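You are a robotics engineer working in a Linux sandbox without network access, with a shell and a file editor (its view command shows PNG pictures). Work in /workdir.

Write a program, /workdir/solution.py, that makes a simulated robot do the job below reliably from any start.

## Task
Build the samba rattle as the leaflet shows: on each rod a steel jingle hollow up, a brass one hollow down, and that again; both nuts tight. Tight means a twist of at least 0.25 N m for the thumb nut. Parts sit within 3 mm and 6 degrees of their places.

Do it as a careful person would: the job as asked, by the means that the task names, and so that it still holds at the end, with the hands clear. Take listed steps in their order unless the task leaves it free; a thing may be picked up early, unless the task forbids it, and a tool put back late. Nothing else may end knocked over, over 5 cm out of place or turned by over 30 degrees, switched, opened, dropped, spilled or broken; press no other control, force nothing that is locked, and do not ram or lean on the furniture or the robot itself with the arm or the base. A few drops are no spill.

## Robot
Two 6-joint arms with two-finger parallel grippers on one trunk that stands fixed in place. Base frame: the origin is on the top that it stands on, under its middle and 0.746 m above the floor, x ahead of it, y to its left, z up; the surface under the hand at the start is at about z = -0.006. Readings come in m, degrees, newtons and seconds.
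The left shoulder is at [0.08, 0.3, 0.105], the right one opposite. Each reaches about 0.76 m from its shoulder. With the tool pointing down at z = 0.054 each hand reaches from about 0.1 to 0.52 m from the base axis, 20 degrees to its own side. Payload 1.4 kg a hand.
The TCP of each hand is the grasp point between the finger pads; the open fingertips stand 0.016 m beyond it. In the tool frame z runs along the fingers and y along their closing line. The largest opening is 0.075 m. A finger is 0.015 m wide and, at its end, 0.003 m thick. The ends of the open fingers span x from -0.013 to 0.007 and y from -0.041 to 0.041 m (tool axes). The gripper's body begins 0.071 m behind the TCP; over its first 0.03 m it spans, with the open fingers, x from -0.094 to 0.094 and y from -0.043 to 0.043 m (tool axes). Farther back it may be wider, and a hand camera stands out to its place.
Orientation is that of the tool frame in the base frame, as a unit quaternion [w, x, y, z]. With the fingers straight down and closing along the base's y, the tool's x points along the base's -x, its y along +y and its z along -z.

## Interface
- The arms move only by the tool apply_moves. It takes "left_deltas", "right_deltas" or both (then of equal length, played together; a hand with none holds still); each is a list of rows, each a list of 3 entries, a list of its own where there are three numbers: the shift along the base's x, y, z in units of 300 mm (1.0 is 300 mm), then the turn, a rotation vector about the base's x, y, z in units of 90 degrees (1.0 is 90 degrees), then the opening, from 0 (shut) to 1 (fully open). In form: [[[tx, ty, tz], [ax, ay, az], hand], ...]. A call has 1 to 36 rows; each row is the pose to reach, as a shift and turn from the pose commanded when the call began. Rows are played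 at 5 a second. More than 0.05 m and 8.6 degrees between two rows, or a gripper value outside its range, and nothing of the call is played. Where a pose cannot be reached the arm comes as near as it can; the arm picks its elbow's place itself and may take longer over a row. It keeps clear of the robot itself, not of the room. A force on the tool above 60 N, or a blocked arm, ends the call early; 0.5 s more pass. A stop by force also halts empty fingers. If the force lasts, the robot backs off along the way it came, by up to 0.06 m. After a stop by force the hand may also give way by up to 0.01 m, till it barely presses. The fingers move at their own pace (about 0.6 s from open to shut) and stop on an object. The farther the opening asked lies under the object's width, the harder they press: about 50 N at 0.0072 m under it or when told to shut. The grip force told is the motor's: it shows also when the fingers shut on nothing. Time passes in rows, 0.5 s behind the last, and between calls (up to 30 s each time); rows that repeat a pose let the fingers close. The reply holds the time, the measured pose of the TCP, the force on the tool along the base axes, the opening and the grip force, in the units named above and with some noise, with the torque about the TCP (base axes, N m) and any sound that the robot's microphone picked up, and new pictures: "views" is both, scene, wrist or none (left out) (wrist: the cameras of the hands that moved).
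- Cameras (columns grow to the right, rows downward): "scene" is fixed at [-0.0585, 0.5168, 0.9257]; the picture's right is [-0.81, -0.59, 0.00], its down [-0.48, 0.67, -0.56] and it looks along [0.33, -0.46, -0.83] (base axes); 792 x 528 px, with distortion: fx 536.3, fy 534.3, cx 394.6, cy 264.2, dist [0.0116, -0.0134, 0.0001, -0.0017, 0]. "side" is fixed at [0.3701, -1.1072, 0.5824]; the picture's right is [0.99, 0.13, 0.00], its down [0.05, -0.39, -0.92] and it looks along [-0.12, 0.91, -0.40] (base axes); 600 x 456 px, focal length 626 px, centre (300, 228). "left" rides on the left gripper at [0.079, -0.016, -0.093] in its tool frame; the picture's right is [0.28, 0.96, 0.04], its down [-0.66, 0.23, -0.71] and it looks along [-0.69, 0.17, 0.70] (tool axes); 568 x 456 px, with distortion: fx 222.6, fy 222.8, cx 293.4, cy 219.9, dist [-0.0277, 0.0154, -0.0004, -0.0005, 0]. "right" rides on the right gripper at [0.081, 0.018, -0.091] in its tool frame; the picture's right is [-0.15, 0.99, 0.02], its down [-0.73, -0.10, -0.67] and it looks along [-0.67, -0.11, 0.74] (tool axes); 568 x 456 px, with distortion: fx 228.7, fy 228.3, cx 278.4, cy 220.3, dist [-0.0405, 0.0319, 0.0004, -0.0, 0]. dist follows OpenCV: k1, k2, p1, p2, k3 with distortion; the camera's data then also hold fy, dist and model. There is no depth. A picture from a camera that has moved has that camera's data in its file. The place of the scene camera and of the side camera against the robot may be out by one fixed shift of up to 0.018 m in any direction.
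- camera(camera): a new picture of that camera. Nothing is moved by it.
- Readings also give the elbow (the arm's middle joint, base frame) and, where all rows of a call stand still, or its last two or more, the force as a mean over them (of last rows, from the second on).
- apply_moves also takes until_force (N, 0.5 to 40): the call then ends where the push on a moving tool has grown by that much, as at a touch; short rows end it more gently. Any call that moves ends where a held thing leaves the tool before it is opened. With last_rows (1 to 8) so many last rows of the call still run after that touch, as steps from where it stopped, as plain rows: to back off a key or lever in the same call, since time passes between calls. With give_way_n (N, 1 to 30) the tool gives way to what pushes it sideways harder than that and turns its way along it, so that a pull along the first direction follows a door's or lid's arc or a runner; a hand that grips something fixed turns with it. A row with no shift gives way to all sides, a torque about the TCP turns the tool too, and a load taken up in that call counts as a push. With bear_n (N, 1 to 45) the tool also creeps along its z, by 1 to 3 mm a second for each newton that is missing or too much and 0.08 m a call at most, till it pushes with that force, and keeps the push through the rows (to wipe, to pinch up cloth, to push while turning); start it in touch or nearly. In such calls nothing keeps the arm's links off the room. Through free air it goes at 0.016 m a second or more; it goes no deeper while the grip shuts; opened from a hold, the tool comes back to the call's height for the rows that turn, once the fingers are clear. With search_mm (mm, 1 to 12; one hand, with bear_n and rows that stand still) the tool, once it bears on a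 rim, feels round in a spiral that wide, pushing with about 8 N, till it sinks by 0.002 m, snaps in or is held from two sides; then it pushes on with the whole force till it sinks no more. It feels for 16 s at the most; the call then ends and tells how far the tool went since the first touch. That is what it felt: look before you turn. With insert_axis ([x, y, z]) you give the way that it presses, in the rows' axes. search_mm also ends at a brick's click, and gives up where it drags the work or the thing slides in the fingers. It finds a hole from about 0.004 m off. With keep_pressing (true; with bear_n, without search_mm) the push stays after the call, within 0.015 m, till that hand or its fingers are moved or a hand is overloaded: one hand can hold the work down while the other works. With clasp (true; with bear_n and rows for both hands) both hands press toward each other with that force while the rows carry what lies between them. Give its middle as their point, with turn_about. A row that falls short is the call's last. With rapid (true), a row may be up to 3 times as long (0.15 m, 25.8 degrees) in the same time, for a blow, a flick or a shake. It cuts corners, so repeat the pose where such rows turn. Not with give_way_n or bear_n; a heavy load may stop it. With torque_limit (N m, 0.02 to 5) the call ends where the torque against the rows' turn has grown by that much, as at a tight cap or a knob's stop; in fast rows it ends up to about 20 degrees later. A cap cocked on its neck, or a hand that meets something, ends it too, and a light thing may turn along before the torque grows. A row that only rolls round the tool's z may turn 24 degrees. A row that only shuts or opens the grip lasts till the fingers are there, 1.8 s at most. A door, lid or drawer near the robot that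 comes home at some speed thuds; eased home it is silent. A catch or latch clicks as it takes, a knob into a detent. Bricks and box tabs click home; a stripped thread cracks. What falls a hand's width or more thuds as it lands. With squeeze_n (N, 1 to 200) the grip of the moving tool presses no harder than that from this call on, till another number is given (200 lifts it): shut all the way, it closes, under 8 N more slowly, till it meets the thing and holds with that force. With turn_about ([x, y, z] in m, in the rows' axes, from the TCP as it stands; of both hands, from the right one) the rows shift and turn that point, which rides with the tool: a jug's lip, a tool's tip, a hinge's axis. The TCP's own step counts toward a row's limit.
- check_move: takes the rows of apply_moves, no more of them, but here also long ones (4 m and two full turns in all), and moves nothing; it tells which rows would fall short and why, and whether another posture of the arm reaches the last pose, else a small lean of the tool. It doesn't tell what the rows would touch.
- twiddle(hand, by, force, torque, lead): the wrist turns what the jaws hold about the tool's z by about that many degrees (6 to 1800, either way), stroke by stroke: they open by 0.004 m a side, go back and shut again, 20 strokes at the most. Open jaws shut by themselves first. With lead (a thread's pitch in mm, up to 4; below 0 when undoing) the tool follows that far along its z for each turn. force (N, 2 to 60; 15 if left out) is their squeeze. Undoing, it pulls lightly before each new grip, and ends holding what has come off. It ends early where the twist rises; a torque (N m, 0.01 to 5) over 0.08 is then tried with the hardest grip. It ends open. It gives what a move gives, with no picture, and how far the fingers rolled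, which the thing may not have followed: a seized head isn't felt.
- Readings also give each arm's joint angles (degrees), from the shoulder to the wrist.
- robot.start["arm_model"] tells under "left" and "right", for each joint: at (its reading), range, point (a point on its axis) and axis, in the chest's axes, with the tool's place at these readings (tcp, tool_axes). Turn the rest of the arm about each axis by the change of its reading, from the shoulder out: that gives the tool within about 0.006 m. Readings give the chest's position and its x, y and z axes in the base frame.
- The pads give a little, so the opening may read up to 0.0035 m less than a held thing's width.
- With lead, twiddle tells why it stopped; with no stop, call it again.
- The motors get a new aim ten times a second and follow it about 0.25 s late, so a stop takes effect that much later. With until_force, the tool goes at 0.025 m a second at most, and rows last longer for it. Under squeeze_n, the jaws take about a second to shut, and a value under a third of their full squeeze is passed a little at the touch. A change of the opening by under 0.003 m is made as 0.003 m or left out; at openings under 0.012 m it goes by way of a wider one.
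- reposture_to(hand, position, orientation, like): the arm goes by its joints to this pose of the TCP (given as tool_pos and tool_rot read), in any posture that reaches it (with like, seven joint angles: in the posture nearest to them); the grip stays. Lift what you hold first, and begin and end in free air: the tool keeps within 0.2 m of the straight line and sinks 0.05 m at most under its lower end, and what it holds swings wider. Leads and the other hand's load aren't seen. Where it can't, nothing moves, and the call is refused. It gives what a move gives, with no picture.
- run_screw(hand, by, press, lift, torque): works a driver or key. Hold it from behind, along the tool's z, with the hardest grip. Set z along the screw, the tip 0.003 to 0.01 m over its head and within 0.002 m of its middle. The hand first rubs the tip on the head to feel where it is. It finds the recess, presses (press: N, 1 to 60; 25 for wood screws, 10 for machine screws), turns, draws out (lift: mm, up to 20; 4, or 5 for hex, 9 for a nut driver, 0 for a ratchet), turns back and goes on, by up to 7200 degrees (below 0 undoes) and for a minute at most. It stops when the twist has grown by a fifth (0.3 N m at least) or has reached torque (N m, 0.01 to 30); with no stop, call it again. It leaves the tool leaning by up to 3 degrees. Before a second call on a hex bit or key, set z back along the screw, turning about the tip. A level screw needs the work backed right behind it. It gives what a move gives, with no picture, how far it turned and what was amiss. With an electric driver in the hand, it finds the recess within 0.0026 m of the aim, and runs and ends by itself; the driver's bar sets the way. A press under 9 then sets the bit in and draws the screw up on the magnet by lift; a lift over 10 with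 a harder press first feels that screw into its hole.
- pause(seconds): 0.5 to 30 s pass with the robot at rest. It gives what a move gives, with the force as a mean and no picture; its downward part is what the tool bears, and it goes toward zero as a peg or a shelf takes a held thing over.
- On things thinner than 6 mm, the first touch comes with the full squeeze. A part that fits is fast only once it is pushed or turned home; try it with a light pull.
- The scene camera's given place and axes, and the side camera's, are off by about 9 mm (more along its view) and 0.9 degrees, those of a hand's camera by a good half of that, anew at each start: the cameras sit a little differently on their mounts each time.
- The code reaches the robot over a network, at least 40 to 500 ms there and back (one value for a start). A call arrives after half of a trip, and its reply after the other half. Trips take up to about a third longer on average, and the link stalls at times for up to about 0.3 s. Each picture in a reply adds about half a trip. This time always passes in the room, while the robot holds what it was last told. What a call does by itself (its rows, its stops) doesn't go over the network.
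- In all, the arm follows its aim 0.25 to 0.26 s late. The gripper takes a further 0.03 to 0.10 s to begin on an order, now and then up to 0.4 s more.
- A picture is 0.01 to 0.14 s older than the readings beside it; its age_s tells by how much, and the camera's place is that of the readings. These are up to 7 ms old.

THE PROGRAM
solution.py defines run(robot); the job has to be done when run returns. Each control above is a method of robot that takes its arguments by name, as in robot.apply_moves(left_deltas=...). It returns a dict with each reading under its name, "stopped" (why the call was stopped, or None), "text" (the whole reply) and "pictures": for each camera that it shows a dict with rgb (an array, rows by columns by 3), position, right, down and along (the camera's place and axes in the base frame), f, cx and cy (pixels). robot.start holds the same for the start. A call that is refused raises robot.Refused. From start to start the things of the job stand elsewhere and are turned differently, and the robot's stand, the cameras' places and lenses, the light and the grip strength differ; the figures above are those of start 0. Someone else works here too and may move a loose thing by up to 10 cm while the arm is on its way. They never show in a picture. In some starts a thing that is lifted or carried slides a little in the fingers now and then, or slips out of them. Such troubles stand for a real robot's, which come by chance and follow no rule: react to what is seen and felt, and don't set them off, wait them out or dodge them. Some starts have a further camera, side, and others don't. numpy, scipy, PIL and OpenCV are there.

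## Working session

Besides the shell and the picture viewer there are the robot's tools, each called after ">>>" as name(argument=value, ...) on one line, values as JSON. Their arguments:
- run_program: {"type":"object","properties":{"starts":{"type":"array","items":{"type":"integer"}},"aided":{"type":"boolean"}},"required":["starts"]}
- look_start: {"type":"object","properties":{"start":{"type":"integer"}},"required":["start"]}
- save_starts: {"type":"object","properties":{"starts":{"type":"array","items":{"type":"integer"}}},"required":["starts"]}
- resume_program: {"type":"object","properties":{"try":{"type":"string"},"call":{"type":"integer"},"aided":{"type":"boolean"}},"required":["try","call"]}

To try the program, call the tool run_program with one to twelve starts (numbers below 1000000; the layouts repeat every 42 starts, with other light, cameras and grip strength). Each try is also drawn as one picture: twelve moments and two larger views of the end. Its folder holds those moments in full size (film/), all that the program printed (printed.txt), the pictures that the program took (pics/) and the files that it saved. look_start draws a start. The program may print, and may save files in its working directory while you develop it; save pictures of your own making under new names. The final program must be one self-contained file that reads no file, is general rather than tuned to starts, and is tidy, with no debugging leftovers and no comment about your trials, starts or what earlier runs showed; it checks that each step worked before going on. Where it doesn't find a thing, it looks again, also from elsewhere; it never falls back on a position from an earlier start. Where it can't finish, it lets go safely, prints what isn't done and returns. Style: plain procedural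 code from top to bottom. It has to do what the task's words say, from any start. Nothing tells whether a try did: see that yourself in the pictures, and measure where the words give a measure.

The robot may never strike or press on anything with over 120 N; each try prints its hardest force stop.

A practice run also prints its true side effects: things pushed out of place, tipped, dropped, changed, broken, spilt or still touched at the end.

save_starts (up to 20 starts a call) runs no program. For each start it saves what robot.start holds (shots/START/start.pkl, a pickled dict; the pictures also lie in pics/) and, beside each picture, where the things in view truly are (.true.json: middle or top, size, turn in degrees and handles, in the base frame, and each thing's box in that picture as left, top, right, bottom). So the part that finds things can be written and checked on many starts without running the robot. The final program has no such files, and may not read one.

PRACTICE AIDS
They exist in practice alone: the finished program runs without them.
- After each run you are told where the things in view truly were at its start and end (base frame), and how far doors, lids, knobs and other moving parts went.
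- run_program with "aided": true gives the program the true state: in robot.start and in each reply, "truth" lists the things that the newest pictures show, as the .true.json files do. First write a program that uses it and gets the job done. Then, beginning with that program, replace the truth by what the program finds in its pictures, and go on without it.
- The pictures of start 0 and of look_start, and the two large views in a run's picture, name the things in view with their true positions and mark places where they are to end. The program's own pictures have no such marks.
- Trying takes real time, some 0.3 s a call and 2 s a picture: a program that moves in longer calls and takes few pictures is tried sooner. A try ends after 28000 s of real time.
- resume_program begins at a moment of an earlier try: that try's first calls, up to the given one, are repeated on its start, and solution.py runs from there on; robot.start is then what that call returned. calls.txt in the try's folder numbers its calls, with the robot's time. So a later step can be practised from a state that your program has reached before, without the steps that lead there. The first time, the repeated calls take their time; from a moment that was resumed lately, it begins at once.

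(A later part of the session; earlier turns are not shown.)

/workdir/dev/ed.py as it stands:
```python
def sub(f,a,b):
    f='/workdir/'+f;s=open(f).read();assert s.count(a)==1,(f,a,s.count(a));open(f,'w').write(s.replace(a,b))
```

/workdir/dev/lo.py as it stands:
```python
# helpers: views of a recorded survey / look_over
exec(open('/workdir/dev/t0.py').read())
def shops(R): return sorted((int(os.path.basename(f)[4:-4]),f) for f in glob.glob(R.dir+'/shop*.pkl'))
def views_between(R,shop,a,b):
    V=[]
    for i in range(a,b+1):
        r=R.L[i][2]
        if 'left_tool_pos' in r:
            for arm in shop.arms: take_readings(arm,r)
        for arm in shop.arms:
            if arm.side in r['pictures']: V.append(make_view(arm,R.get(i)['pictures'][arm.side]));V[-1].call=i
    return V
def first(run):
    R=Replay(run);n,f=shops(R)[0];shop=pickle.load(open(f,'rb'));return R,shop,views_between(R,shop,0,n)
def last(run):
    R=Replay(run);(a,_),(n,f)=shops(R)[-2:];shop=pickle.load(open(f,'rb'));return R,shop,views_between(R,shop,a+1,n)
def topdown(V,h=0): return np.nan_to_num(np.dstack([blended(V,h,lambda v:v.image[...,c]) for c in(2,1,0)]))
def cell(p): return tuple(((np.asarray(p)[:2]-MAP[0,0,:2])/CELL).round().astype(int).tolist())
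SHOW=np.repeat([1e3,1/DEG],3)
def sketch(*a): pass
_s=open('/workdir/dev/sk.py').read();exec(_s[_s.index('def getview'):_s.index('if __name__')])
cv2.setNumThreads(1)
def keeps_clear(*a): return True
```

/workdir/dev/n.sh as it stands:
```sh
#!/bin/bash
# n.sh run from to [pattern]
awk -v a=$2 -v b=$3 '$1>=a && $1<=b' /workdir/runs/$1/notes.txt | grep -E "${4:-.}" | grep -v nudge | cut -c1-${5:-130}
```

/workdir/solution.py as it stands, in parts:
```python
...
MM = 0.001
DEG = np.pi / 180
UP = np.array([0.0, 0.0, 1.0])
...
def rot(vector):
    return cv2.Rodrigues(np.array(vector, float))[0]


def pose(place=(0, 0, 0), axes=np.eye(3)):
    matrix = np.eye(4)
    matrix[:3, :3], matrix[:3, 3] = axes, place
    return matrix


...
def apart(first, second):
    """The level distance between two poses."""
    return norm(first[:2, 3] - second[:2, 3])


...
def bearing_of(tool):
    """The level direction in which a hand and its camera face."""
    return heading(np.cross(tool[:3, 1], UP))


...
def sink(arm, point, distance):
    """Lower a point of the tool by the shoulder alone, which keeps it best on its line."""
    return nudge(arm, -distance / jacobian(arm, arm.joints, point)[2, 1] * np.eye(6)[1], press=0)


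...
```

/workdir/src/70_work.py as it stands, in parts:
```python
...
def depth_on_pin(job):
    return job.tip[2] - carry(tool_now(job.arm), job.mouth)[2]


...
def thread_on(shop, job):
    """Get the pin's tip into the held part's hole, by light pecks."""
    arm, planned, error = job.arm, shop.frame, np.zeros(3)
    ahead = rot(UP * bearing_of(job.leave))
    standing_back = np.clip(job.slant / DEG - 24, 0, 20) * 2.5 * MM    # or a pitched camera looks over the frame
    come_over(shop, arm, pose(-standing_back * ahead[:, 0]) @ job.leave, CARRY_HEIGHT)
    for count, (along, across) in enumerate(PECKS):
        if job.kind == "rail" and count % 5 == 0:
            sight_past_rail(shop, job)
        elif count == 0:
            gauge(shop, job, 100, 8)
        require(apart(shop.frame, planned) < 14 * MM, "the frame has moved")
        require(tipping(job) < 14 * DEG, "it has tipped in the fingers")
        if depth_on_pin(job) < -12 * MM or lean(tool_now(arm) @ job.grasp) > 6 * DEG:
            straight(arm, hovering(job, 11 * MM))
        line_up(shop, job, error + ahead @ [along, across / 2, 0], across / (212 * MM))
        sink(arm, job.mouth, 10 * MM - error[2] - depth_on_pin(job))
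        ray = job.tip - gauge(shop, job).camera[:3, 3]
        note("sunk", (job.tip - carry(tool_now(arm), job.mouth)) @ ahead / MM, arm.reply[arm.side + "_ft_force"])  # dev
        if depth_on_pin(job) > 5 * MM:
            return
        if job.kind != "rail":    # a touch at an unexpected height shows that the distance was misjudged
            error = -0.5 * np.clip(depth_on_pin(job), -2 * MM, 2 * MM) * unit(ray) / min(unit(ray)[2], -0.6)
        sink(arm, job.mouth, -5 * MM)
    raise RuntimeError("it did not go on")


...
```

```bash
cd /workdir && dev/n.sh 028_start157 250 620 "PLAN|sunk|TROUBLE|gripped|on pin" 120 | head -12;  dev/n.sh 028_start157 526 620 "PLAN|sunk|TROUBLE|gripped|on pin" 120 | head -5;  dev/n.sh 028_start157 425 470 . 120; python3 dev/aims.py 028_start157 428 456
```

```text
250 gripped 41.7 43.3 [1.09 0.   7.66]
272 sunk [1.15 0.9  3.5 ] [-1.4, -1.8, 1.2]
296 sunk [-2.43 -0.49 -4.  ] [-2.3, -3.1, 2.1]
307 sunk [1.92 0.09 4.55] [-0.6, -1.3, 0.6]
325 sunk [-1.95  1.36 -3.82] [-0.5, -0.5, 5.3]
357 sunk [ 1.85 -0.41  2.51] [-2.5, -2.9, -0.9]
370 sunk [-2.78  0.01 -3.05] [-1.8, -2.1, 3.7]
385 sunk [ 2.18 -1.41 -3.4 ] [-0.5, -0.3, 2.1]
409 sunk [1.12 0.11 0.21] [-0.6, -0.8, 1.2]
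434 sunk [ 1.1  -0.08  1.45] [0.0, 0.2, 1.2]
447 sunk [-4.08  0.43 -3.77] [-1.4, -3.5, 2.8]
455 sunk [ 1.09 -0.74  4.62] [-1.3, -2.5, -1.0]
589 sunk [-0.22  0.11  0.32] [0.2, -0.7, 0.5]
604 sunk [ 1.01 -0.22 13.22] [-2.0, -4.4, -1.0]
609 on pin [-1.24 -0.99  1.14  1.78 -0.17 -0.02] 0.87
609 PLAN steel 56 left (0, 0, 0.0)
425 held [-1.05 -0.18 -0.54 -0.37  1.93  0.2 ] 1.7 0.53
425 frame [-0.62 -0.1   2.06  0.2   0.51  0.17] 0.67
425 miss [ 0.29 -0.73  1.86] 0.0
434 held [-1.05 -0.18 -0.54 -0.37  1.93  0.2 ] 1.5 0.52
434 frame [ 0.35 -0.44  1.06  0.3   0.44  0.22] 0.66
434 sunk [ 1.1  -0.08  1.45] [0.0, 0.2, 1.2]
436 held [-1.05 -0.18 -0.54 -0.37  1.93  0.2 ] 1.8 0.56
436 frame [0.36 0.09 1.23 0.43 0.25 0.09] 0.63
436 miss [3.02 4.12 2.53] 0.0
445 held [-1.12 -0.22 -0.79 -0.46  1.5   0.21] 2.7 0.57
445 frame [-0.86 -0.04  1.25  0.14  0.55 -0.2 ] 0.66
445 miss [-0.37 -0.22 -0.25] 0.0
447 held [-1.12 -0.22 -0.79 -0.46  1.5   0.21] 2.6 0.63
447 frame [-0.16 -0.18  0.7  -0.07  0.48 -0.17] 0.74
447 sunk [-4.08  0.43 -3.77] [-1.4, -3.5, 2.8]
449 held [-1.01 -0.16 -0.99 -0.51  1.63  0.24] 2.6 0.64
449 frame [ 0.19  0.43  2.18 -0.28  0.2  -0.25] 0.73
449 miss [-4.54 -2.94  0.54] 0.0
453 held [-1.01 -0.16 -0.99 -0.51  1.63  0.24] 2.9 0.55
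453 frame [-0.06  0.04  1.75  0.35  0.5   0.65] 0.63
453 miss [-0.34 -0.44  1.19] 0.0
455 held [-1.01 -0.16 -0.99 -0.51  1.63  0.24] 2.2 0.56
455 frame [-0.56 -0.1   1.54  0.19  0.54  0.06] 0.64
455 sunk [ 1.09 -0.74  4.62] [-1.3, -2.5, -1.0]
457 held [-1.01 -0.16 -0.99 -0.51  1.63  0.24] 2.4 0.58
457 frame [0.3  0.02 1.44 0.4  0.35 0.18] 0.63
457 miss [2.33 0.69 4.75] 0.0
464 held [-1.01 -0.16 -0.99 -0.51  1.63  0.24] 3.4 0.58
464 frame [ 0.09 -0.07  1.06  0.39  0.37 -0.07] 0.67
464 miss [0.18 0.05 0.14] 0.0
466 held [-1.01 -0.16 -0.99 -0.51  1.63  0.24] 2.6 0.57
466 frame [-0.45 -0.55  1.43  0.06  0.62 -0.3 ] 0.66
466 sunk [0.74 0.76 4.72] [-1.1, -1.6, -0.1]
468 held [-1.01 -0.16 -0.99 -0.51  1.63  0.24] 2.9 0.56
468 frame [ 0.35  0.48  1.68 -0.29 -0.16 -0.27] 0.68
468 miss [0.6  4.64 6.35] 0.0
428 r 3 686.3 [44.39 53.88 51.09] [-0.05 -0.36 -0.76  0.48 -0.05 -0.01] [-0.4  -0.86 -5.08] 
429 r 3 687.7 [43.59 54.24 51.11] [-0.04 -1.14 -0.36  0.44 -0.03 -0.01] [ 0.04 -0.47 -3.79] 
430 r 2 688.9 [43.38 54.23 51.14] [-0.02 -0.92 -0.35  0.46 -0.05 -0.01] [-0.17 -0.67 -4.43] 
431 r 5 690.7 [44.61 54.23 51.61] [-0.03  0.31 -0.74  0.83  0.01  0.03] [-0.32 -0.56 -2.99] 
432 r 3 692.2 [44.02 54.64 50.37] [-0.05 -0.22 -0.79  0.36 -0.07 -0.02] [-0.16 -0.65 -4.28] 
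433 r 7 694.4 [45.97 55.13 50.39] [-0.05  1.22 -0.58  0.89  0.02  0.01] [-0.41 -0.27 -0.39] 
435 r 7 697.3 [43.38 55.4  49.86] [-0.04 -0.73 -0.79  0.67 -0.07 -0.01] [-0.58 -1.02 -5.46] 
437 r 3 699.5 [46.21 51.7  51.88] [-0.1   1.29 -1.81  1.19 -0.05 -0.06] [0.57 0.97 5.32] 
438 r 3 700.9 [46.72 52.46 50.67] [-0.15  1.29 -1.11  0.52  0.15 -0.07] [0.4  1.02 6.38] 
439 r 3 702.3 [46.14 52.61 51.36] [ 0.02  0.69 -0.89  1.1  -0.51  0.06] [-0.14  0.3   2.78] 
440 r 2 703.5 [46.1  52.62 51.44] [ 0.03  0.64 -0.86  0.89 -0.38  0.01] [0.63 1.07 5.86] 
441 r 3 704.9 [46.05 52.68 50.53] [-0.05  0.61 -0.84  0.14  0.1  -0.01] [0.64 0.97 4.97] 
442 r 2 706.1 [45.97 52.78 50.42] [-0.07  0.55 -0.74  0.03 -0.5  -0.11] [0.39 0.79 4.61] 
443 r 2 707.3 [45.92 52.83 50.31] [ 0.    0.62 -0.94  0.45 -0.41  0.12] [-1.04 -1.31 -5.95] 
444 r 3 708.7 [45.74 53.15 50.91] [ 0.02  0.57 -0.88  1.21  0.42 -0.01] [-1.32 -1.44 -5.9 ] 
446 r 6 711.3 [47.7  53.45 50.48] [ 0.01  2.36 -0.53  0.72  0.04 -0.01] [-0.96 -0.09  3.13] 
448 r 9 714.5 [44.62 53.41 50.54] [-0.   -0.68 -0.26  0.57 -0.08 -0.  ] [-0.51 -0.82 -4.28] 
450 r 3 716.6 [43.55 56.31 49.26] [ 0.29 -0.41 -0.26  0.37  0.37  0.46] [-0.48 -0.85 -4.5 ] 
451 r 3 718.0 [43.16 56.04 48.93] [ 0.14 -0.76 -0.56  0.14 -0.67  0.14] [0.48 0.28 0.31] 
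452 r 2 719.2 [42.79 56.11 48.76] [ 0.01 -0.87 -0.48  0.1  -0.73  0.11] [-0.05 -0.44 -3.14] 
454 r 8 722.2 [45.35 56.15 49.18] [-0.05  0.74 -0.53  0.61 -0.42 -0.02] [0.41 0.66 3.33] 
456 r 6 724.9 [43.2  56.23 49.09] [ 0.04 -0.74 -0.86  0.72 -0.33  0.02] [-0.28 -0.85 -5.31] 
```

```bash
cd /workdir && cat > dev/pk2.py <<'E'
import sys,glob,re,os
import numpy as np
for d in sorted(glob.glob('/workdir/runs/'+sys.argv[1]+'*')):
    if not os.path.exists(d+'/notes.txt'): continue
    cur=None;out=[]
    for l in open(d+'/notes.txt'):
        w=l.split()
        if len(w)<2: continue
        if w[1]=='PLAN': cur=[l.strip(),[]];out.append(cur)
        if w[1]=='sunk' and cur:
            v=[float(x) for x in re.findall(r'-?\d+\.?\d*',l.split('sunk')[1])];cur[1].append('%.0f/%.0f'%(v[2],v[5]))
    for h,p in out:
        if len(p)>=int(sys.argv[2]): print(d[-3:],h,' '.join(p))
E
python3 dev/pk2.py 02[678] 6
```

```text
128 1370 PLAN nut 106 left (0, 0, 0.0) -2/7 -2/5 -2/9 -2/7 -2/6 -2/7 -2/7 -2/5 -2/6 8/-1
128 1512 PLAN nut -106 left (6, 6, 0.02) -2/3 -2/1 -2/2 -2/2 4/-1 5/-0 3/1 -2/2 -2/1 -2/2 -2/2 -2/1 7/-1
139 742 PLAN sleeve -106 left (42, 42, 2.47) 1/2 -0/-0 0/0 0/-1 0/0 -0/2 0/1
146 622 PLAN brass 56 right (18, 18, 0.18) 5/-1 -4/4 -4/3 4/1 -4/4 8/1
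155 3309 PLAN nut -106 right (6, 6, 0.29) -1/4 4/1 -1/8 -1/4 -1/3 -1/3 -2/4 -1/4 -1/3 5/1 -1/4 -1/3 4/0 6/0
157 236 PLAN brass 56 right (24, 24, 0.33) 4/1 -4/2 5/1 -4/5 3/-1 -3/4 -3/2 0/1 1/1 -4/3 5/-1 5/-0 -4/3 -0/0 -3/2 -3/2 0/0 13/-1
157 893 PLAN rail 0 right (18, 18, 0.2) 2/-0 2/-2 5/-1 3/0 4/0 6/-2
158 536 PLAN nut -106 left (6, 6, 0.02) 1/2 1/2 1/4 1/-0 1/0 1/3 1/-0 1/5 0/4 1/2 1/2 1/3 1/0 1/-0 1/2 1/3 8/-0
```

```bash
cd /workdir && python3 - <<'E'
exec(open('dev/ed.py').read())
sub('src/70_work.py','''    arm, planned, error = job.arm, shop.frame, np.zeros(3)
    ahead = rot(UP * bearing_of(job.leave))
''','''    arm, planned, error, touches = job.arm, shop.frame, np.zeros(3), [0]
    ahead = rot(UP * bearing_of(job.leave))
    plunge = max(10 * MM, 1.4 * DEG * apart(job.leave, pose(arm.points[0])))    # a long arm is softer
''')
sub('src/70_work.py','''        sink(arm, job.mouth, 10 * MM - error[2] - depth_on_pin(job))
''','''        sink(arm, job.mouth, plunge - error[2] - depth_on_pin(job))
''')
sub('src/70_work.py','''        if depth_on_pin(job) > 5 * MM:
            return
''','''        if depth_on_pin(job) > 5 * MM + np.clip(np.median(touches), -2 * MM, 0):
            return
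        touches.append(depth_on_pin(job))
''')
E
./build.sh && cp -r src /tmp/src029 && python3 -c "import ast;ast.parse(open('solution.py').read())"
```

```text
(no output)
```

>>> run_program(starts=[161,162,163,164,165,166,167,126,130,132])

```text
start 161: the program ran to its end; ended at 1752 s after 1426 calls; force stops 0; side effects: none; picture: runs/029_start161/film.png
truly, at the start (base frame, m): rattle frame middle [0.342, 0.025, 0.042], turned -101.0 degrees; steel jingle middle [0.252, 0.377, 0.02], turned 98.0 degrees; steel jingle middle [0.329, 0.37, 0.02], turned -78.0 degrees; steel jingle middle [0.407, 0.362, 0.02], turned -91.0 degrees; steel jingle middle [0.244, 0.298, 0.02], turned 104.0 degrees; steel jingle middle [0.322, 0.291, 0.02], turned -81.0 degrees; steel jingle middle [0.399, 0.283, 0.02], turned 98.0 degrees; brass jingle middle [0.216, -0.263, 0.019], turned 112.0 degrees; brass jingle middle [0.293, -0.243, 0.019], turned -73.0 degrees; brass jingle middle [0.368, -0.225, 0.019], turned 91.0 degrees; brass jingle middle [0.236, -0.339, 0.019], turned 134.0 degrees; brass jingle middle [0.312, -0.322, 0.019], turned 122.0 degrees; brass jingle middle [0.388, -0.303, 0.019], turned -88.0 degrees; top rail middle [0.25, 0.035, 0.017], turned 87.0 degrees; spacer sleeve middle [0.375, -0.143, 0.028], turned 91.0 degrees; spacer sleeve middle [0.144, -0.079, 0.02], turned -98.0 degrees
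truly, at the end (base frame, m): rattle frame middle [0.324, 0.029, 0.042], turned -101.0 degrees; steel jingle middle [0.335, 0.084, 0.018], turned 38.0 degrees; steel jingle middle [0.314, -0.025, 0.018], turned -172.0 degrees; steel jingle middle [0.324, 0.029, 0.018], turned -130.0 degrees; steel jingle middle [0.335, 0.085, 0.028], turned 70.0 degrees; steel jingle middle [0.314, -0.026, 0.028], turned -159.0 degrees; steel jingle middle [0.325, 0.029, 0.028], turned 81.0 degrees; brass jingle middle [0.324, 0.028, 0.033], turned -180.0 degrees; brass jingle middle [0.314, -0.026, 0.033], turned -68.0 degrees; brass jingle middle [0.334, 0.083, 0.033], turned 130.0 degrees; brass jingle middle [0.314, -0.027, 0.023], turned 178.0 degrees; brass jingle middle [0.324, 0.029, 0.023], turned 177.0 degrees; brass jingle middle [0.334, 0.083, 0.023], turned -33.0 degrees; top rail middle [0.323, 0.03, 0.066], turned 79.0 degrees; spacer sleeve middle [0.343, 0.134, 0.038], turned 112.0 degrees; spacer sleeve middle [0.305, -0.075, 0.038], turned -159.0 degrees
The rattle is built and both nuts are tight.
cpu 111

start 162: the program ran to its end; ended at 1731 s after 1509 calls; force stops 0; side effects: none; picture: runs/029_start162/film.png
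truly, at the start (base frame, m): rattle frame middle [0.344, -0.02, 0.044], turned -94.0 degrees; steel jingle middle [0.282, 0.316, 0.022], turned 78.0 degrees; steel jingle middle [0.359, 0.322, 0.022], turned -92.0 degrees; steel jingle middle [0.438, 0.329, 0.022], turned 108.0 degrees; steel jingle middle [0.289, 0.235, 0.022], turned -95.0 degrees; steel jingle middle [0.366, 0.242, 0.022], turned 78.0 degrees; steel jingle middle [0.444, 0.249, 0.022], turned -89.0 degrees; brass jingle middle [0.178, -0.307, 0.021], turned 83.0 degrees; brass jingle middle [0.255, -0.307, 0.021], turned -100.0 degrees; brass jingle middle [0.333, -0.31, 0.021], turned 73.0 degrees; brass jingle middle [0.176, -0.386, 0.021], turned 76.0 degrees; brass jingle middle [0.254, -0.388, 0.021], turned 99.0 degrees; brass jingle middle [0.332, -0.389, 0.021], turned 76.0 degrees; top rail middle [0.264, 0.002, 0.019], turned 104.0 degrees; spacer sleeve middle [0.408, 0.408, 0.022], turned -141.0 degrees; spacer sleeve middle [0.41, 0.13, 0.022], turned 117.0 degrees
truly, at the end (base frame, m): rattle frame middle [0.342, -0.014, 0.044], turned -95.0 degrees; steel jingle middle [0.346, 0.042, 0.02], turned 45.0 degrees; steel jingle middle [0.337, -0.07, 0.02], turned -165.0 degrees; steel jingle middle [0.341, -0.014, 0.02], turned 55.0 degrees; steel jingle middle [0.342, -0.014, 0.03], turned -128.0 degrees; steel jingle middle [0.337, -0.07, 0.03], turned 20.0 degrees; steel jingle middle [0.346, 0.042, 0.03], turned -110.0 degrees; brass jingle middle [0.337, -0.071, 0.035], turned 156.0 degrees; brass jingle middle [0.342, -0.015, 0.035], turned -50.0 degrees; brass jingle middle [0.346, 0.041, 0.035], turned 137.0 degrees; brass jingle middle [0.338, -0.07, 0.025], turned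 165.0 degrees; brass jingle middle [0.347, 0.041, 0.025], turned -173.0 degrees; brass jingle middle [0.341, -0.014, 0.025], turned 153.0 degrees; top rail middle [0.342, -0.014, 0.068], turned 85.0 degrees; spacer sleeve middle [0.351, 0.091, 0.04], turned 179.0 degrees; spacer sleeve middle [0.333, -0.12, 0.04], turned 84.0 degrees
The rattle is built and both nuts are tight.
cpu 124

start 163: the program ran to its end; ended at 2094 s after 1275 calls; force stops 0; side effects: none; picture: runs/029_start163/film.png
truly, at the start (base frame, m): rattle frame middle [0.337, 0.063, 0.037], turned -99.0 degrees; steel jingle middle [0.357, 0.484, 0.015], turned 25.0 degrees; steel jingle middle [0.419, 0.437, 0.015], turned -111.0 degrees; steel jingle middle [0.481, 0.391, 0.015], turned 60.0 degrees; steel jingle middle [0.309, 0.42, 0.015], turned -143.0 degrees; steel jingle middle [0.371, 0.373, 0.015], turned -145.0 degrees; steel jingle middle [0.433, 0.326, 0.015], turned 41.0 degrees; brass jingle middle [0.22, -0.19, 0.014], turned -84.0 degrees; brass jingle middle [0.298, -0.191, 0.014], turned 77.0 degrees; brass jingle middle [0.376, -0.192, 0.014], turned -104.0 degrees; brass jingle middle [0.219, -0.27, 0.014], turned 107.0 degrees; brass jingle middle [0.297, -0.271, 0.014], turned -100.0 degrees; brass jingle middle [0.375, -0.272, 0.014], turned 70.0 degrees; top rail middle [0.223, 0.067, 0.012], turned 77.0 degrees; spacer sleeve middle [0.363, -0.119, 0.015], turned -142.0 degrees; spacer sleeve middle [0.416, -0.123, 0.015], turned -146.0 degrees
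truly, at the end (base frame, m): rattle frame middle [0.329, 0.067, 0.037], turned -101.0 degrees; steel jingle middle [0.339, 0.123, 0.013], turned -38.0 degrees; steel jingle middle [0.328, 0.067, 0.013], turned -159.0 degrees; steel jingle middle [0.319, 0.012, 0.013], turned -31.0 degrees; steel jingle middle [0.339, 0.122, 0.023], turned 160.0 degrees; steel jingle middle [0.317, 0.013, 0.023], turned -44.0 degrees; brass jingle middle [0.317, 0.012, 0.028], turned -104.0 degrees; brass jingle middle [0.328, 0.067, 0.028], turned 103.0 degrees; brass jingle middle [0.339, 0.122, 0.028], turned -68.0 degrees; brass jingle middle [0.318, 0.011, 0.018], turned 145.0 degrees; brass jingle middle [0.34, 0.121, 0.018], turned -54.0 degrees; brass jingle middle [0.328, 0.066, 0.018], turned 119.0 degrees; top rail middle [0.328, 0.067, 0.061], turned 79.0 degrees; spacer sleeve middle [0.308, -0.037, 0.033], turned -138.0 degrees; spacer sleeve middle [0.349, 0.171, 0.033], turned -120.0 degrees; thumb nut middle [0.349, 0.171, 0.074], turned -61.0 degrees
sleeve: the fingers met something
sleeve: it is not on the frame
The rattle is built and both nuts are tight.
cpu 136

start 164: the program ran to its end; ended at 1876 s after 1160 calls; force stops 0; side effects: none; picture: runs/029_start164/film.png
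truly, at the start (base frame, m): rattle frame middle [0.383, 0.049, 0.039], turned -97.0 degrees; steel jingle middle [0.27, 0.419, 0.017], turned -106.0 degrees; steel jingle middle [0.347, 0.418, 0.017], turned -101.0 degrees; steel jingle middle [0.425, 0.416, 0.017], turned -88.0 degrees; steel jingle middle [0.269, 0.339, 0.017], turned 94.0 degrees; steel jingle middle [0.346, 0.337, 0.017], turned 88.0 degrees; steel jingle middle [0.424, 0.337, 0.017], turned 102.0 degrees; brass jingle middle [0.262, -0.237, 0.016], turned 86.0 degrees; brass jingle middle [0.339, -0.224, 0.016], turned -96.0 degrees; brass jingle middle [0.417, -0.213, 0.016], turned 116.0 degrees; brass jingle middle [0.275, -0.315, 0.016], turned -87.0 degrees; brass jingle middle [0.351, -0.303, 0.016], turned 83.0 degrees; brass jingle middle [0.429, -0.292, 0.016], turned 100.0 degrees; top rail middle [0.285, 0.102, 0.014], turned 93.0 degrees; spacer sleeve middle [0.612, 0.339, 0.017], turned -26.0 degrees; spacer sleeve middle [0.517, 0.087, 0.017], turned -76.0 degrees
truly, at the end (base frame, m): rattle frame middle [0.38, 0.054, 0.039], turned -97.0 degrees; steel jingle middle [0.381, 0.054, 0.015], turned -159.0 degrees; steel jingle middle [0.373, -0.001, 0.015], turned 162.0 degrees; steel jingle middle [0.388, 0.11, 0.015], turned -140.0 degrees; steel jingle middle [0.38, 0.054, 0.025], turned 60.0 degrees; steel jingle middle [0.388, 0.109, 0.025], turned 48.0 degrees; steel jingle middle [0.372, -0.001, 0.025], turned 16.0 degrees; brass jingle middle [0.372, -0.002, 0.03], turned 99.0 degrees; brass jingle middle [0.379, 0.053, 0.03], turned -62.0 degrees; brass jingle middle [0.387, 0.109, 0.03], turned 156.0 degrees; brass jingle middle [0.38, 0.053, 0.02], turned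 -35.0 degrees; brass jingle middle [0.388, 0.109, 0.02], turned 133.0 degrees; brass jingle middle [0.373, -0.002, 0.02], turned 112.0 degrees; top rail middle [0.38, 0.054, 0.063], turned 82.0 degrees; spacer sleeve middle [0.366, -0.052, 0.035], turned -72.0 degrees; spacer sleeve middle [0.394, 0.159, 0.035], turned 105.0 degrees
The rattle is built and both nuts are tight.
cpu 133

start 165: the program ran to its end; ended at 1648 s after 1216 calls; force stops 0; side effects: none; picture: runs/029_start165/film.png
truly, at the start (base frame, m): rattle frame middle [0.345, 0.031, 0.037], turned -88.0 degrees; steel jingle middle [0.334, 0.381, 0.015], turned 98.0 degrees; steel jingle middle [0.412, 0.392, 0.015], turned -77.0 degrees; steel jingle middle [0.489, 0.4, 0.015], turned 104.0 degrees; steel jingle middle [0.344, 0.302, 0.015], turned 103.0 degrees; steel jingle middle [0.422, 0.312, 0.015], turned 108.0 degrees; steel jingle middle [0.499, 0.321, 0.015], turned 116.0 degrees; brass jingle middle [0.333, -0.243, 0.013], turned 62.0 degrees; brass jingle middle [0.408, -0.262, 0.013], turned 64.0 degrees; brass jingle middle [0.484, -0.284, 0.013], turned -91.0 degrees; brass jingle middle [0.312, -0.319, 0.013], turned 68.0 degrees; brass jingle middle [0.387, -0.339, 0.013], turned -106.0 degrees; brass jingle middle [0.463, -0.36, 0.013], turned 85.0 degrees; top rail middle [0.245, -0.048, 0.012], turned 86.0 degrees; spacer sleeve middle [0.486, 0.184, 0.015], turned -38.0 degrees; spacer sleeve middle [0.086, -0.118, 0.015], turned 147.0 degrees
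truly, at the end (base frame, m): rattle frame middle [0.337, 0.028, 0.037], turned -93.0 degrees; steel jingle middle [0.338, 0.027, 0.013], turned 18.0 degrees; steel jingle middle [0.34, 0.084, 0.013], turned -119.0 degrees; steel jingle middle [0.335, -0.027, 0.013], turned 21.0 degrees; steel jingle middle [0.34, 0.084, 0.023], turned 75.0 degrees; steel jingle middle [0.337, 0.028, 0.023], turned 38.0 degrees; steel jingle middle [0.334, -0.028, 0.023], turned 39.0 degrees; brass jingle middle [0.336, -0.028, 0.028], turned 72.0 degrees; brass jingle middle [0.337, 0.028, 0.028], turned 119.0 degrees; brass jingle middle [0.34, 0.084, 0.028], turned -28.0 degrees; brass jingle middle [0.337, 0.028, 0.018], turned 132.0 degrees; brass jingle middle [0.335, -0.029, 0.018], turned -76.0 degrees; brass jingle middle [0.34, 0.083, 0.018], turned 159.0 degrees; top rail middle [0.337, 0.028, 0.06], turned 88.0 degrees; spacer sleeve middle [0.342, 0.134, 0.033], turned -49.0 degrees; spacer sleeve middle [0.332, -0.079, 0.033], turned 84.0 degrees
The rattle is built and both nuts are tight.
cpu 104

start 166: the program ran to its end; ended at 1674 s after 1268 calls; force stops 0; side effects: none; picture: runs/029_start166/film.png
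truly, at the start (base frame, m): rattle frame middle [0.329, 0.097, 0.037], turned -88.0 degrees; steel jingle middle [0.235, 0.499, 0.015], turned 94.0 degrees; steel jingle middle [0.311, 0.484, 0.015], turned -101.0 degrees; steel jingle middle [0.389, 0.472, 0.015], turned -80.0 degrees; steel jingle middle [0.222, 0.42, 0.015], turned -115.0 degrees; steel jingle middle [0.298, 0.407, 0.015], turned 87.0 degrees; steel jingle middle [0.374, 0.392, 0.015], turned -126.0 degrees; brass jingle middle [0.217, -0.198, 0.014], turned -86.0 degrees; brass jingle middle [0.294, -0.207, 0.014], turned 87.0 degrees; brass jingle middle [0.373, -0.218, 0.014], turned -109.0 degrees; brass jingle middle [0.207, -0.277, 0.014], turned -103.0 degrees; brass jingle middle [0.286, -0.287, 0.014], turned 78.0 degrees; brass jingle middle [0.363, -0.297, 0.014], turned 76.0 degrees; top rail middle [0.264, 0.114, 0.012], turned 94.0 degrees; spacer sleeve middle [0.388, 0.025, 0.015], turned -128.0 degrees; spacer sleeve middle [0.18, 0.15, 0.015], turned 107.0 degrees
truly, at the end (base frame, m): rattle frame middle [0.325, 0.082, 0.037], turned -90.0 degrees; steel jingle middle [0.326, 0.083, 0.013], turned -10.0 degrees; steel jingle middle [0.325, 0.027, 0.013], turned 159.0 degrees; steel jingle middle [0.326, 0.139, 0.013], turned -123.0 degrees; steel jingle middle [0.327, 0.138, 0.023], turned -169.0 degrees; steel jingle middle [0.325, 0.026, 0.023], turned -12.0 degrees; steel jingle middle [0.326, 0.082, 0.023], turned 162.0 degrees; brass jingle middle [0.325, 0.026, 0.028], turned -72.0 degrees; brass jingle middle [0.325, 0.082, 0.028], turned 125.0 degrees; brass jingle middle [0.327, 0.138, 0.028], turned -65.0 degrees; brass jingle middle [0.325, 0.026, 0.018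], turned -30.0 degrees; brass jingle middle [0.326, 0.082, 0.018], turned 128.0 degrees; brass jingle middle [0.327, 0.138, 0.018], turned 132.0 degrees; top rail middle [0.325, 0.082, 0.061], turned 89.0 degrees; spacer sleeve middle [0.325, -0.024, 0.033], turned -139.0 degrees; spacer sleeve middle [0.326, 0.189, 0.033], turned 148.0 degrees
The rattle is built and both nuts are tight.
cpu 119

start 167: the program ran to its end; ended at 2993 s after 2354 calls; force stops 0; side effects: none; picture: runs/029_start167/film.png
truly, at the start (base frame, m): rattle frame middle [0.22, 0.294, 0.037], turned 82.0 degrees; steel jingle middle [0.403, 0.551, 0.015], turned 99.0 degrees; steel jingle middle [0.481, 0.561, 0.015], turned -89.0 degrees; steel jingle middle [0.557, 0.569, 0.015], turned 99.0 degrees; steel jingle middle [0.412, 0.473, 0.015], turned 86.0 degrees; steel jingle middle [0.489, 0.481, 0.015], turned -82.0 degrees; steel jingle middle [0.568, 0.49, 0.015], turned 81.0 degrees; brass jingle middle [0.138, -0.08, 0.013], turned 114.0 degrees; brass jingle middle [0.216, -0.071, 0.013], turned 95.0 degrees; brass jingle middle [0.294, -0.063, 0.013], turned -74.0 degrees; brass jingle middle [0.148, -0.16, 0.013], turned -72.0 degrees; brass jingle middle [0.225, -0.151, 0.013], turned 80.0 degrees; brass jingle middle [0.303, -0.142, 0.013], turned -72.0 degrees; top rail middle [0.331, 0.168, 0.011], turned -107.0 degrees; spacer sleeve middle [0.456, 0.362, 0.015], turned -107.0 degrees; spacer sleeve middle [0.39, -0.039, 0.015], turned 64.0 degrees
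truly, at the end (base frame, m): rattle frame middle [0.193, 0.297, 0.037], turned 80.0 degrees; steel jingle middle [0.184, 0.241, 0.023], turned 75.0 degrees; steel jingle middle [0.182, 0.242, 0.013], turned 169.0 degrees; steel jingle middle [0.192, 0.296, 0.013], turned 113.0 degrees; steel jingle middle [0.193, 0.296, 0.023], turned 70.0 degrees; steel jingle middle [0.203, 0.352, 0.023], turned -52.0 degrees; steel jingle middle [0.201, 0.351, 0.013], turned 125.0 degrees; brass jingle middle [0.184, 0.241, 0.028], turned -159.0 degrees; brass jingle middle [0.203, 0.351, 0.028], turned -133.0 degrees; brass jingle middle [0.193, 0.297, 0.028], turned 26.0 degrees; brass jingle middle [0.192, 0.297, 0.018], turned 42.0 degrees; brass jingle middle [0.184, 0.241, 0.018], turned 67.0 degrees; brass jingle middle [0.203, 0.352, 0.018], turned 47.0 degrees; top rail middle [0.193, 0.297, 0.06], turned 80.0 degrees; spacer sleeve middle [0.174, 0.193, 0.033], turned -161.0 degrees; spacer sleeve middle [0.21, 0.401, 0.033], turned 115.0 degrees
nut: the frame is not where it was
The rattle is built and both nuts are tight.
cpu 140

start 126: the program ran to its end; ended at 2356 s after 1721 calls; force stops 0; side effects: none; picture: runs/029_start126/film.png
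truly, at the start (base frame, m): rattle frame middle [0.332, 0.11, 0.038], turned -91.0 degrees; steel jingle middle [0.188, 0.419, 0.016], turned -68.0 degrees; steel jingle middle [0.261, 0.449, 0.016], turned -86.0 degrees; steel jingle middle [0.334, 0.479, 0.016], turned 107.0 degrees; steel jingle middle [0.22, 0.344, 0.016], turned 96.0 degrees; steel jingle middle [0.292, 0.376, 0.016], turned 116.0 degrees; steel jingle middle [0.364, 0.405, 0.016], turned 106.0 degrees; brass jingle middle [0.232, -0.216, 0.015], turned -103.0 degrees; brass jingle middle [0.307, -0.236, 0.015], turned 92.0 degrees; brass jingle middle [0.383, -0.256, 0.015], turned -109.0 degrees; brass jingle middle [0.211, -0.293, 0.015], turned -91.0 degrees; brass jingle middle [0.287, -0.314, 0.015], turned 72.0 degrees; brass jingle middle [0.362, -0.333, 0.015], turned -83.0 degrees; top rail middle [0.182, 0.142, 0.013], turned -89.0 degrees; spacer sleeve middle [0.359, -0.102, 0.016], turned 150.0 degrees; spacer sleeve middle [0.179, -0.051, 0.016], turned -43.0 degrees
truly, at the end (base frame, m): rattle frame middle [0.32, 0.101, 0.038], turned -92.0 degrees; steel jingle middle [0.319, 0.045, 0.014], turned 160.0 degrees; steel jingle middle [0.322, 0.157, 0.014], turned -152.0 degrees; steel jingle middle [0.32, 0.101, 0.014], turned 45.0 degrees; steel jingle middle [0.321, 0.157, 0.024], turned 39.0 degrees; steel jingle middle [0.319, 0.045, 0.024], turned 18.0 degrees; steel jingle middle [0.32, 0.101, 0.024], turned 66.0 degrees; brass jingle middle [0.32, 0.045, 0.029], turned -77.0 degrees; brass jingle middle [0.32, 0.101, 0.029], turned 130.0 degrees; brass jingle middle [0.321, 0.156, 0.029], turned -50.0 degrees; brass jingle middle [0.32, 0.101, 0.019], turned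 30.0 degrees; brass jingle middle [0.321, 0.156, 0.019], turned 134.0 degrees; brass jingle middle [0.32, 0.045, 0.019], turned -39.0 degrees; top rail middle [0.32, 0.1, 0.062], turned -91.0 degrees; spacer sleeve middle [0.324, 0.207, 0.034], turned -165.0 degrees; spacer sleeve middle [0.318, -0.006, 0.034], turned -89.0 degrees
The rattle is built and both nuts are tight.
cpu 131

start 130: the program ran to its end; ended at 1898 s after 1199 calls; force stops 0; side effects: none; picture: runs/029_start130/film.png
truly, at the start (base frame, m): rattle frame middle [0.323, 0.099, 0.04], turned -102.0 degrees; steel jingle middle [0.235, 0.436, 0.018], turned 94.0 degrees; steel jingle middle [0.31, 0.457, 0.018], turned -67.0 degrees; steel jingle middle [0.385, 0.479, 0.018], turned 123.0 degrees; steel jingle middle [0.257, 0.359, 0.018], turned -67.0 degrees; steel jingle middle [0.332, 0.381, 0.018], turned 139.0 degrees; steel jingle middle [0.408, 0.401, 0.018], turned -91.0 degrees; brass jingle middle [0.246, -0.152, 0.016], turned 101.0 degrees; brass jingle middle [0.324, -0.163, 0.016], turned -96.0 degrees; brass jingle middle [0.401, -0.172, 0.016], turned -99.0 degrees; brass jingle middle [0.235, -0.231, 0.016], turned -108.0 degrees; brass jingle middle [0.312, -0.242, 0.016], turned -81.0 degrees; brass jingle middle [0.39, -0.253, 0.016], turned 75.0 degrees; top rail middle [0.251, 0.142, 0.014], turned 90.0 degrees; spacer sleeve middle [0.428, 0.137, 0.026], turned 69.0 degrees; spacer sleeve middle [0.383, 0.129, 0.018], turned -123.0 degrees
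truly, at the end (base frame, m): rattle frame middle [0.316, 0.099, 0.04], turned -106.0 degrees; steel jingle middle [0.302, 0.046, 0.016], turned -27.0 degrees; steel jingle middle [0.317, 0.099, 0.016], turned -150.0 degrees; steel jingle middle [0.332, 0.153, 0.016], turned 63.0 degrees; steel jingle middle [0.331, 0.152, 0.026], turned -127.0 degrees; steel jingle middle [0.302, 0.045, 0.026], turned 42.0 degrees; steel jingle middle [0.317, 0.098, 0.026], turned -149.0 degrees; brass jingle middle [0.331, 0.153, 0.031], turned 125.0 degrees; brass jingle middle [0.301, 0.044, 0.031], turned -101.0 degrees; brass jingle middle [0.316, 0.098, 0.031], turned -66.0 degrees; brass jingle middle [0.302, 0.044, 0.021], turned -124.0 degrees; brass jingle middle [0.332, 0.153, 0.021], turned -40.0 degrees; brass jingle middle [0.317, 0.099, 0.021], turned 178.0 degrees; top rail middle [0.316, 0.099, 0.063], turned 74.0 degrees; spacer sleeve middle [0.288, -0.004, 0.036], turned 32.0 degrees; spacer sleeve middle [0.346, 0.201, 0.036], turned -143.0 degrees
steel: it is not down
The rattle is built and both nuts are tight.
cpu 122

start 132: the program ran to its end; ended at 1797 s after 1449 calls; force stops 0; side effects: none; picture: runs/029_start132/film.png
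truly, at the start (base frame, m): rattle frame middle [0.309, 0.105, 0.043], turned -105.0 degrees; steel jingle middle [0.272, 0.484, 0.021], turned 74.0 degrees; steel jingle middle [0.342, 0.448, 0.021], turned 51.0 degrees; steel jingle middle [0.412, 0.414, 0.021], turned -131.0 degrees; steel jingle middle [0.236, 0.412, 0.021], turned -106.0 degrees; steel jingle middle [0.305, 0.377, 0.021], turned 84.0 degrees; steel jingle middle [0.377, 0.342, 0.021], turned -105.0 degrees; brass jingle middle [0.175, -0.144, 0.019], turned -78.0 degrees; brass jingle middle [0.252, -0.142, 0.019], turned 72.0 degrees; brass jingle middle [0.33, -0.14, 0.019], turned -99.0 degrees; brass jingle middle [0.176, -0.225, 0.019], turned -69.0 degrees; brass jingle middle [0.255, -0.223, 0.019], turned -79.0 degrees; brass jingle middle [0.332, -0.22, 0.019], turned -100.0 degrees; top rail middle [0.256, 0.113, 0.017], turned 81.0 degrees; spacer sleeve middle [0.533, 0.237, 0.021], turned 106.0 degrees; spacer sleeve middle [0.189, -0.029, 0.021], turned -140.0 degrees
truly, at the end (base frame, m): rattle frame middle [0.302, 0.108, 0.043], turned -108.0 degrees; steel jingle middle [0.302, 0.107, 0.019], turned -9.0 degrees; steel jingle middle [0.285, 0.055, 0.019], turned -58.0 degrees; steel jingle middle [0.32, 0.16, 0.019], turned -179.0 degrees; steel jingle middle [0.302, 0.108, 0.029], turned -180.0 degrees; steel jingle middle [0.32, 0.16, 0.029], turned 33.0 degrees; steel jingle middle [0.284, 0.055, 0.029], turned 171.0 degrees; brass jingle middle [0.32, 0.161, 0.034], turned -47.0 degrees; brass jingle middle [0.302, 0.107, 0.034], turned 89.0 degrees; brass jingle middle [0.284, 0.054, 0.034], turned -122.0 degrees; brass jingle middle [0.284, 0.053, 0.024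], turned -63.0 degrees; brass jingle middle [0.302, 0.107, 0.024], turned -48.0 degrees; brass jingle middle [0.32, 0.16, 0.024], turned -59.0 degrees; top rail middle [0.302, 0.107, 0.066], turned 72.0 degrees; spacer sleeve middle [0.335, 0.209, 0.039], turned 89.0 degrees; spacer sleeve middle [0.269, 0.007, 0.039], turned 163.0 degrees
The rattle is built and both nuts are tight.
cpu 126
```

```bash
cd /workdir && cat > dev/fl.py <<'E'
import sys,glob,cv2,numpy as np,os
ims=[]
for d in sorted(glob.glob('/workdir/runs/'+sys.argv[1]+'*')):
    fs=sorted(glob.glob(d+'/film/*.png'));a,b=cv2.imread(fs[0]),cv2.imread(fs[-1])
    ga,gb=[cv2.cvtColor(x,cv2.COLOR_BGR2GRAY) for x in(a,b)]
    im=np.dstack([gb,gb,ga]);im=(255*(im/255.)**0.8).astype(np.uint8)
    im=cv2.resize(im,(500,333),interpolation=cv2.INTER_AREA)
    cv2.putText(im,d.split('start')[-1],(5,18),0,0.6,(0,255,255),2);ims.append(im)
while len(ims)%3: ims.append(ims[0]*0)
cv2.imwrite('/tmp/a.png',np.vstack([np.hstack(ims[i:i+3]) for i in range(0,len(ims),3)]))
E
python3 dev/fl.py 029; python3 dev/pk2.py 029 5; for s in 163 167 130; do grep -E "TROUBLE|LAY" runs/029_start$s/notes.txt | cut -c1-150; done; grep -c '!!' runs/029*/notes.txt
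```

```text
163 774 PLAN nut 106 left (-6, -6, 0.78) -1/4 -1/6 -1/6 -1/7 9/2
167 238 PLAN steel 56 left (24, 24, 0.33) 0/9 0/10 0/11 1/11 10/-0
167 946 PLAN steel 56 left (6, 6, 0.02) -1/10 -1/10 -1/11 -1/10 9/-0
583 TROUBLE the fingers met something
646 TROUBLE it is not on the frame
2035 TROUBLE the frame is not where it was
119 TROUBLE it is not down
runs/029_start126/notes.txt:12
runs/029_start130/notes.txt:1
runs/029_start132/notes.txt:4
runs/029_start161/notes.txt:7
runs/029_start162/notes.txt:1
runs/029_start163/notes.txt:0
runs/029_start164/notes.txt:1
runs/029_start165/notes.txt:1
runs/029_start166/notes.txt:2
runs/029_start167/notes.txt:4
```

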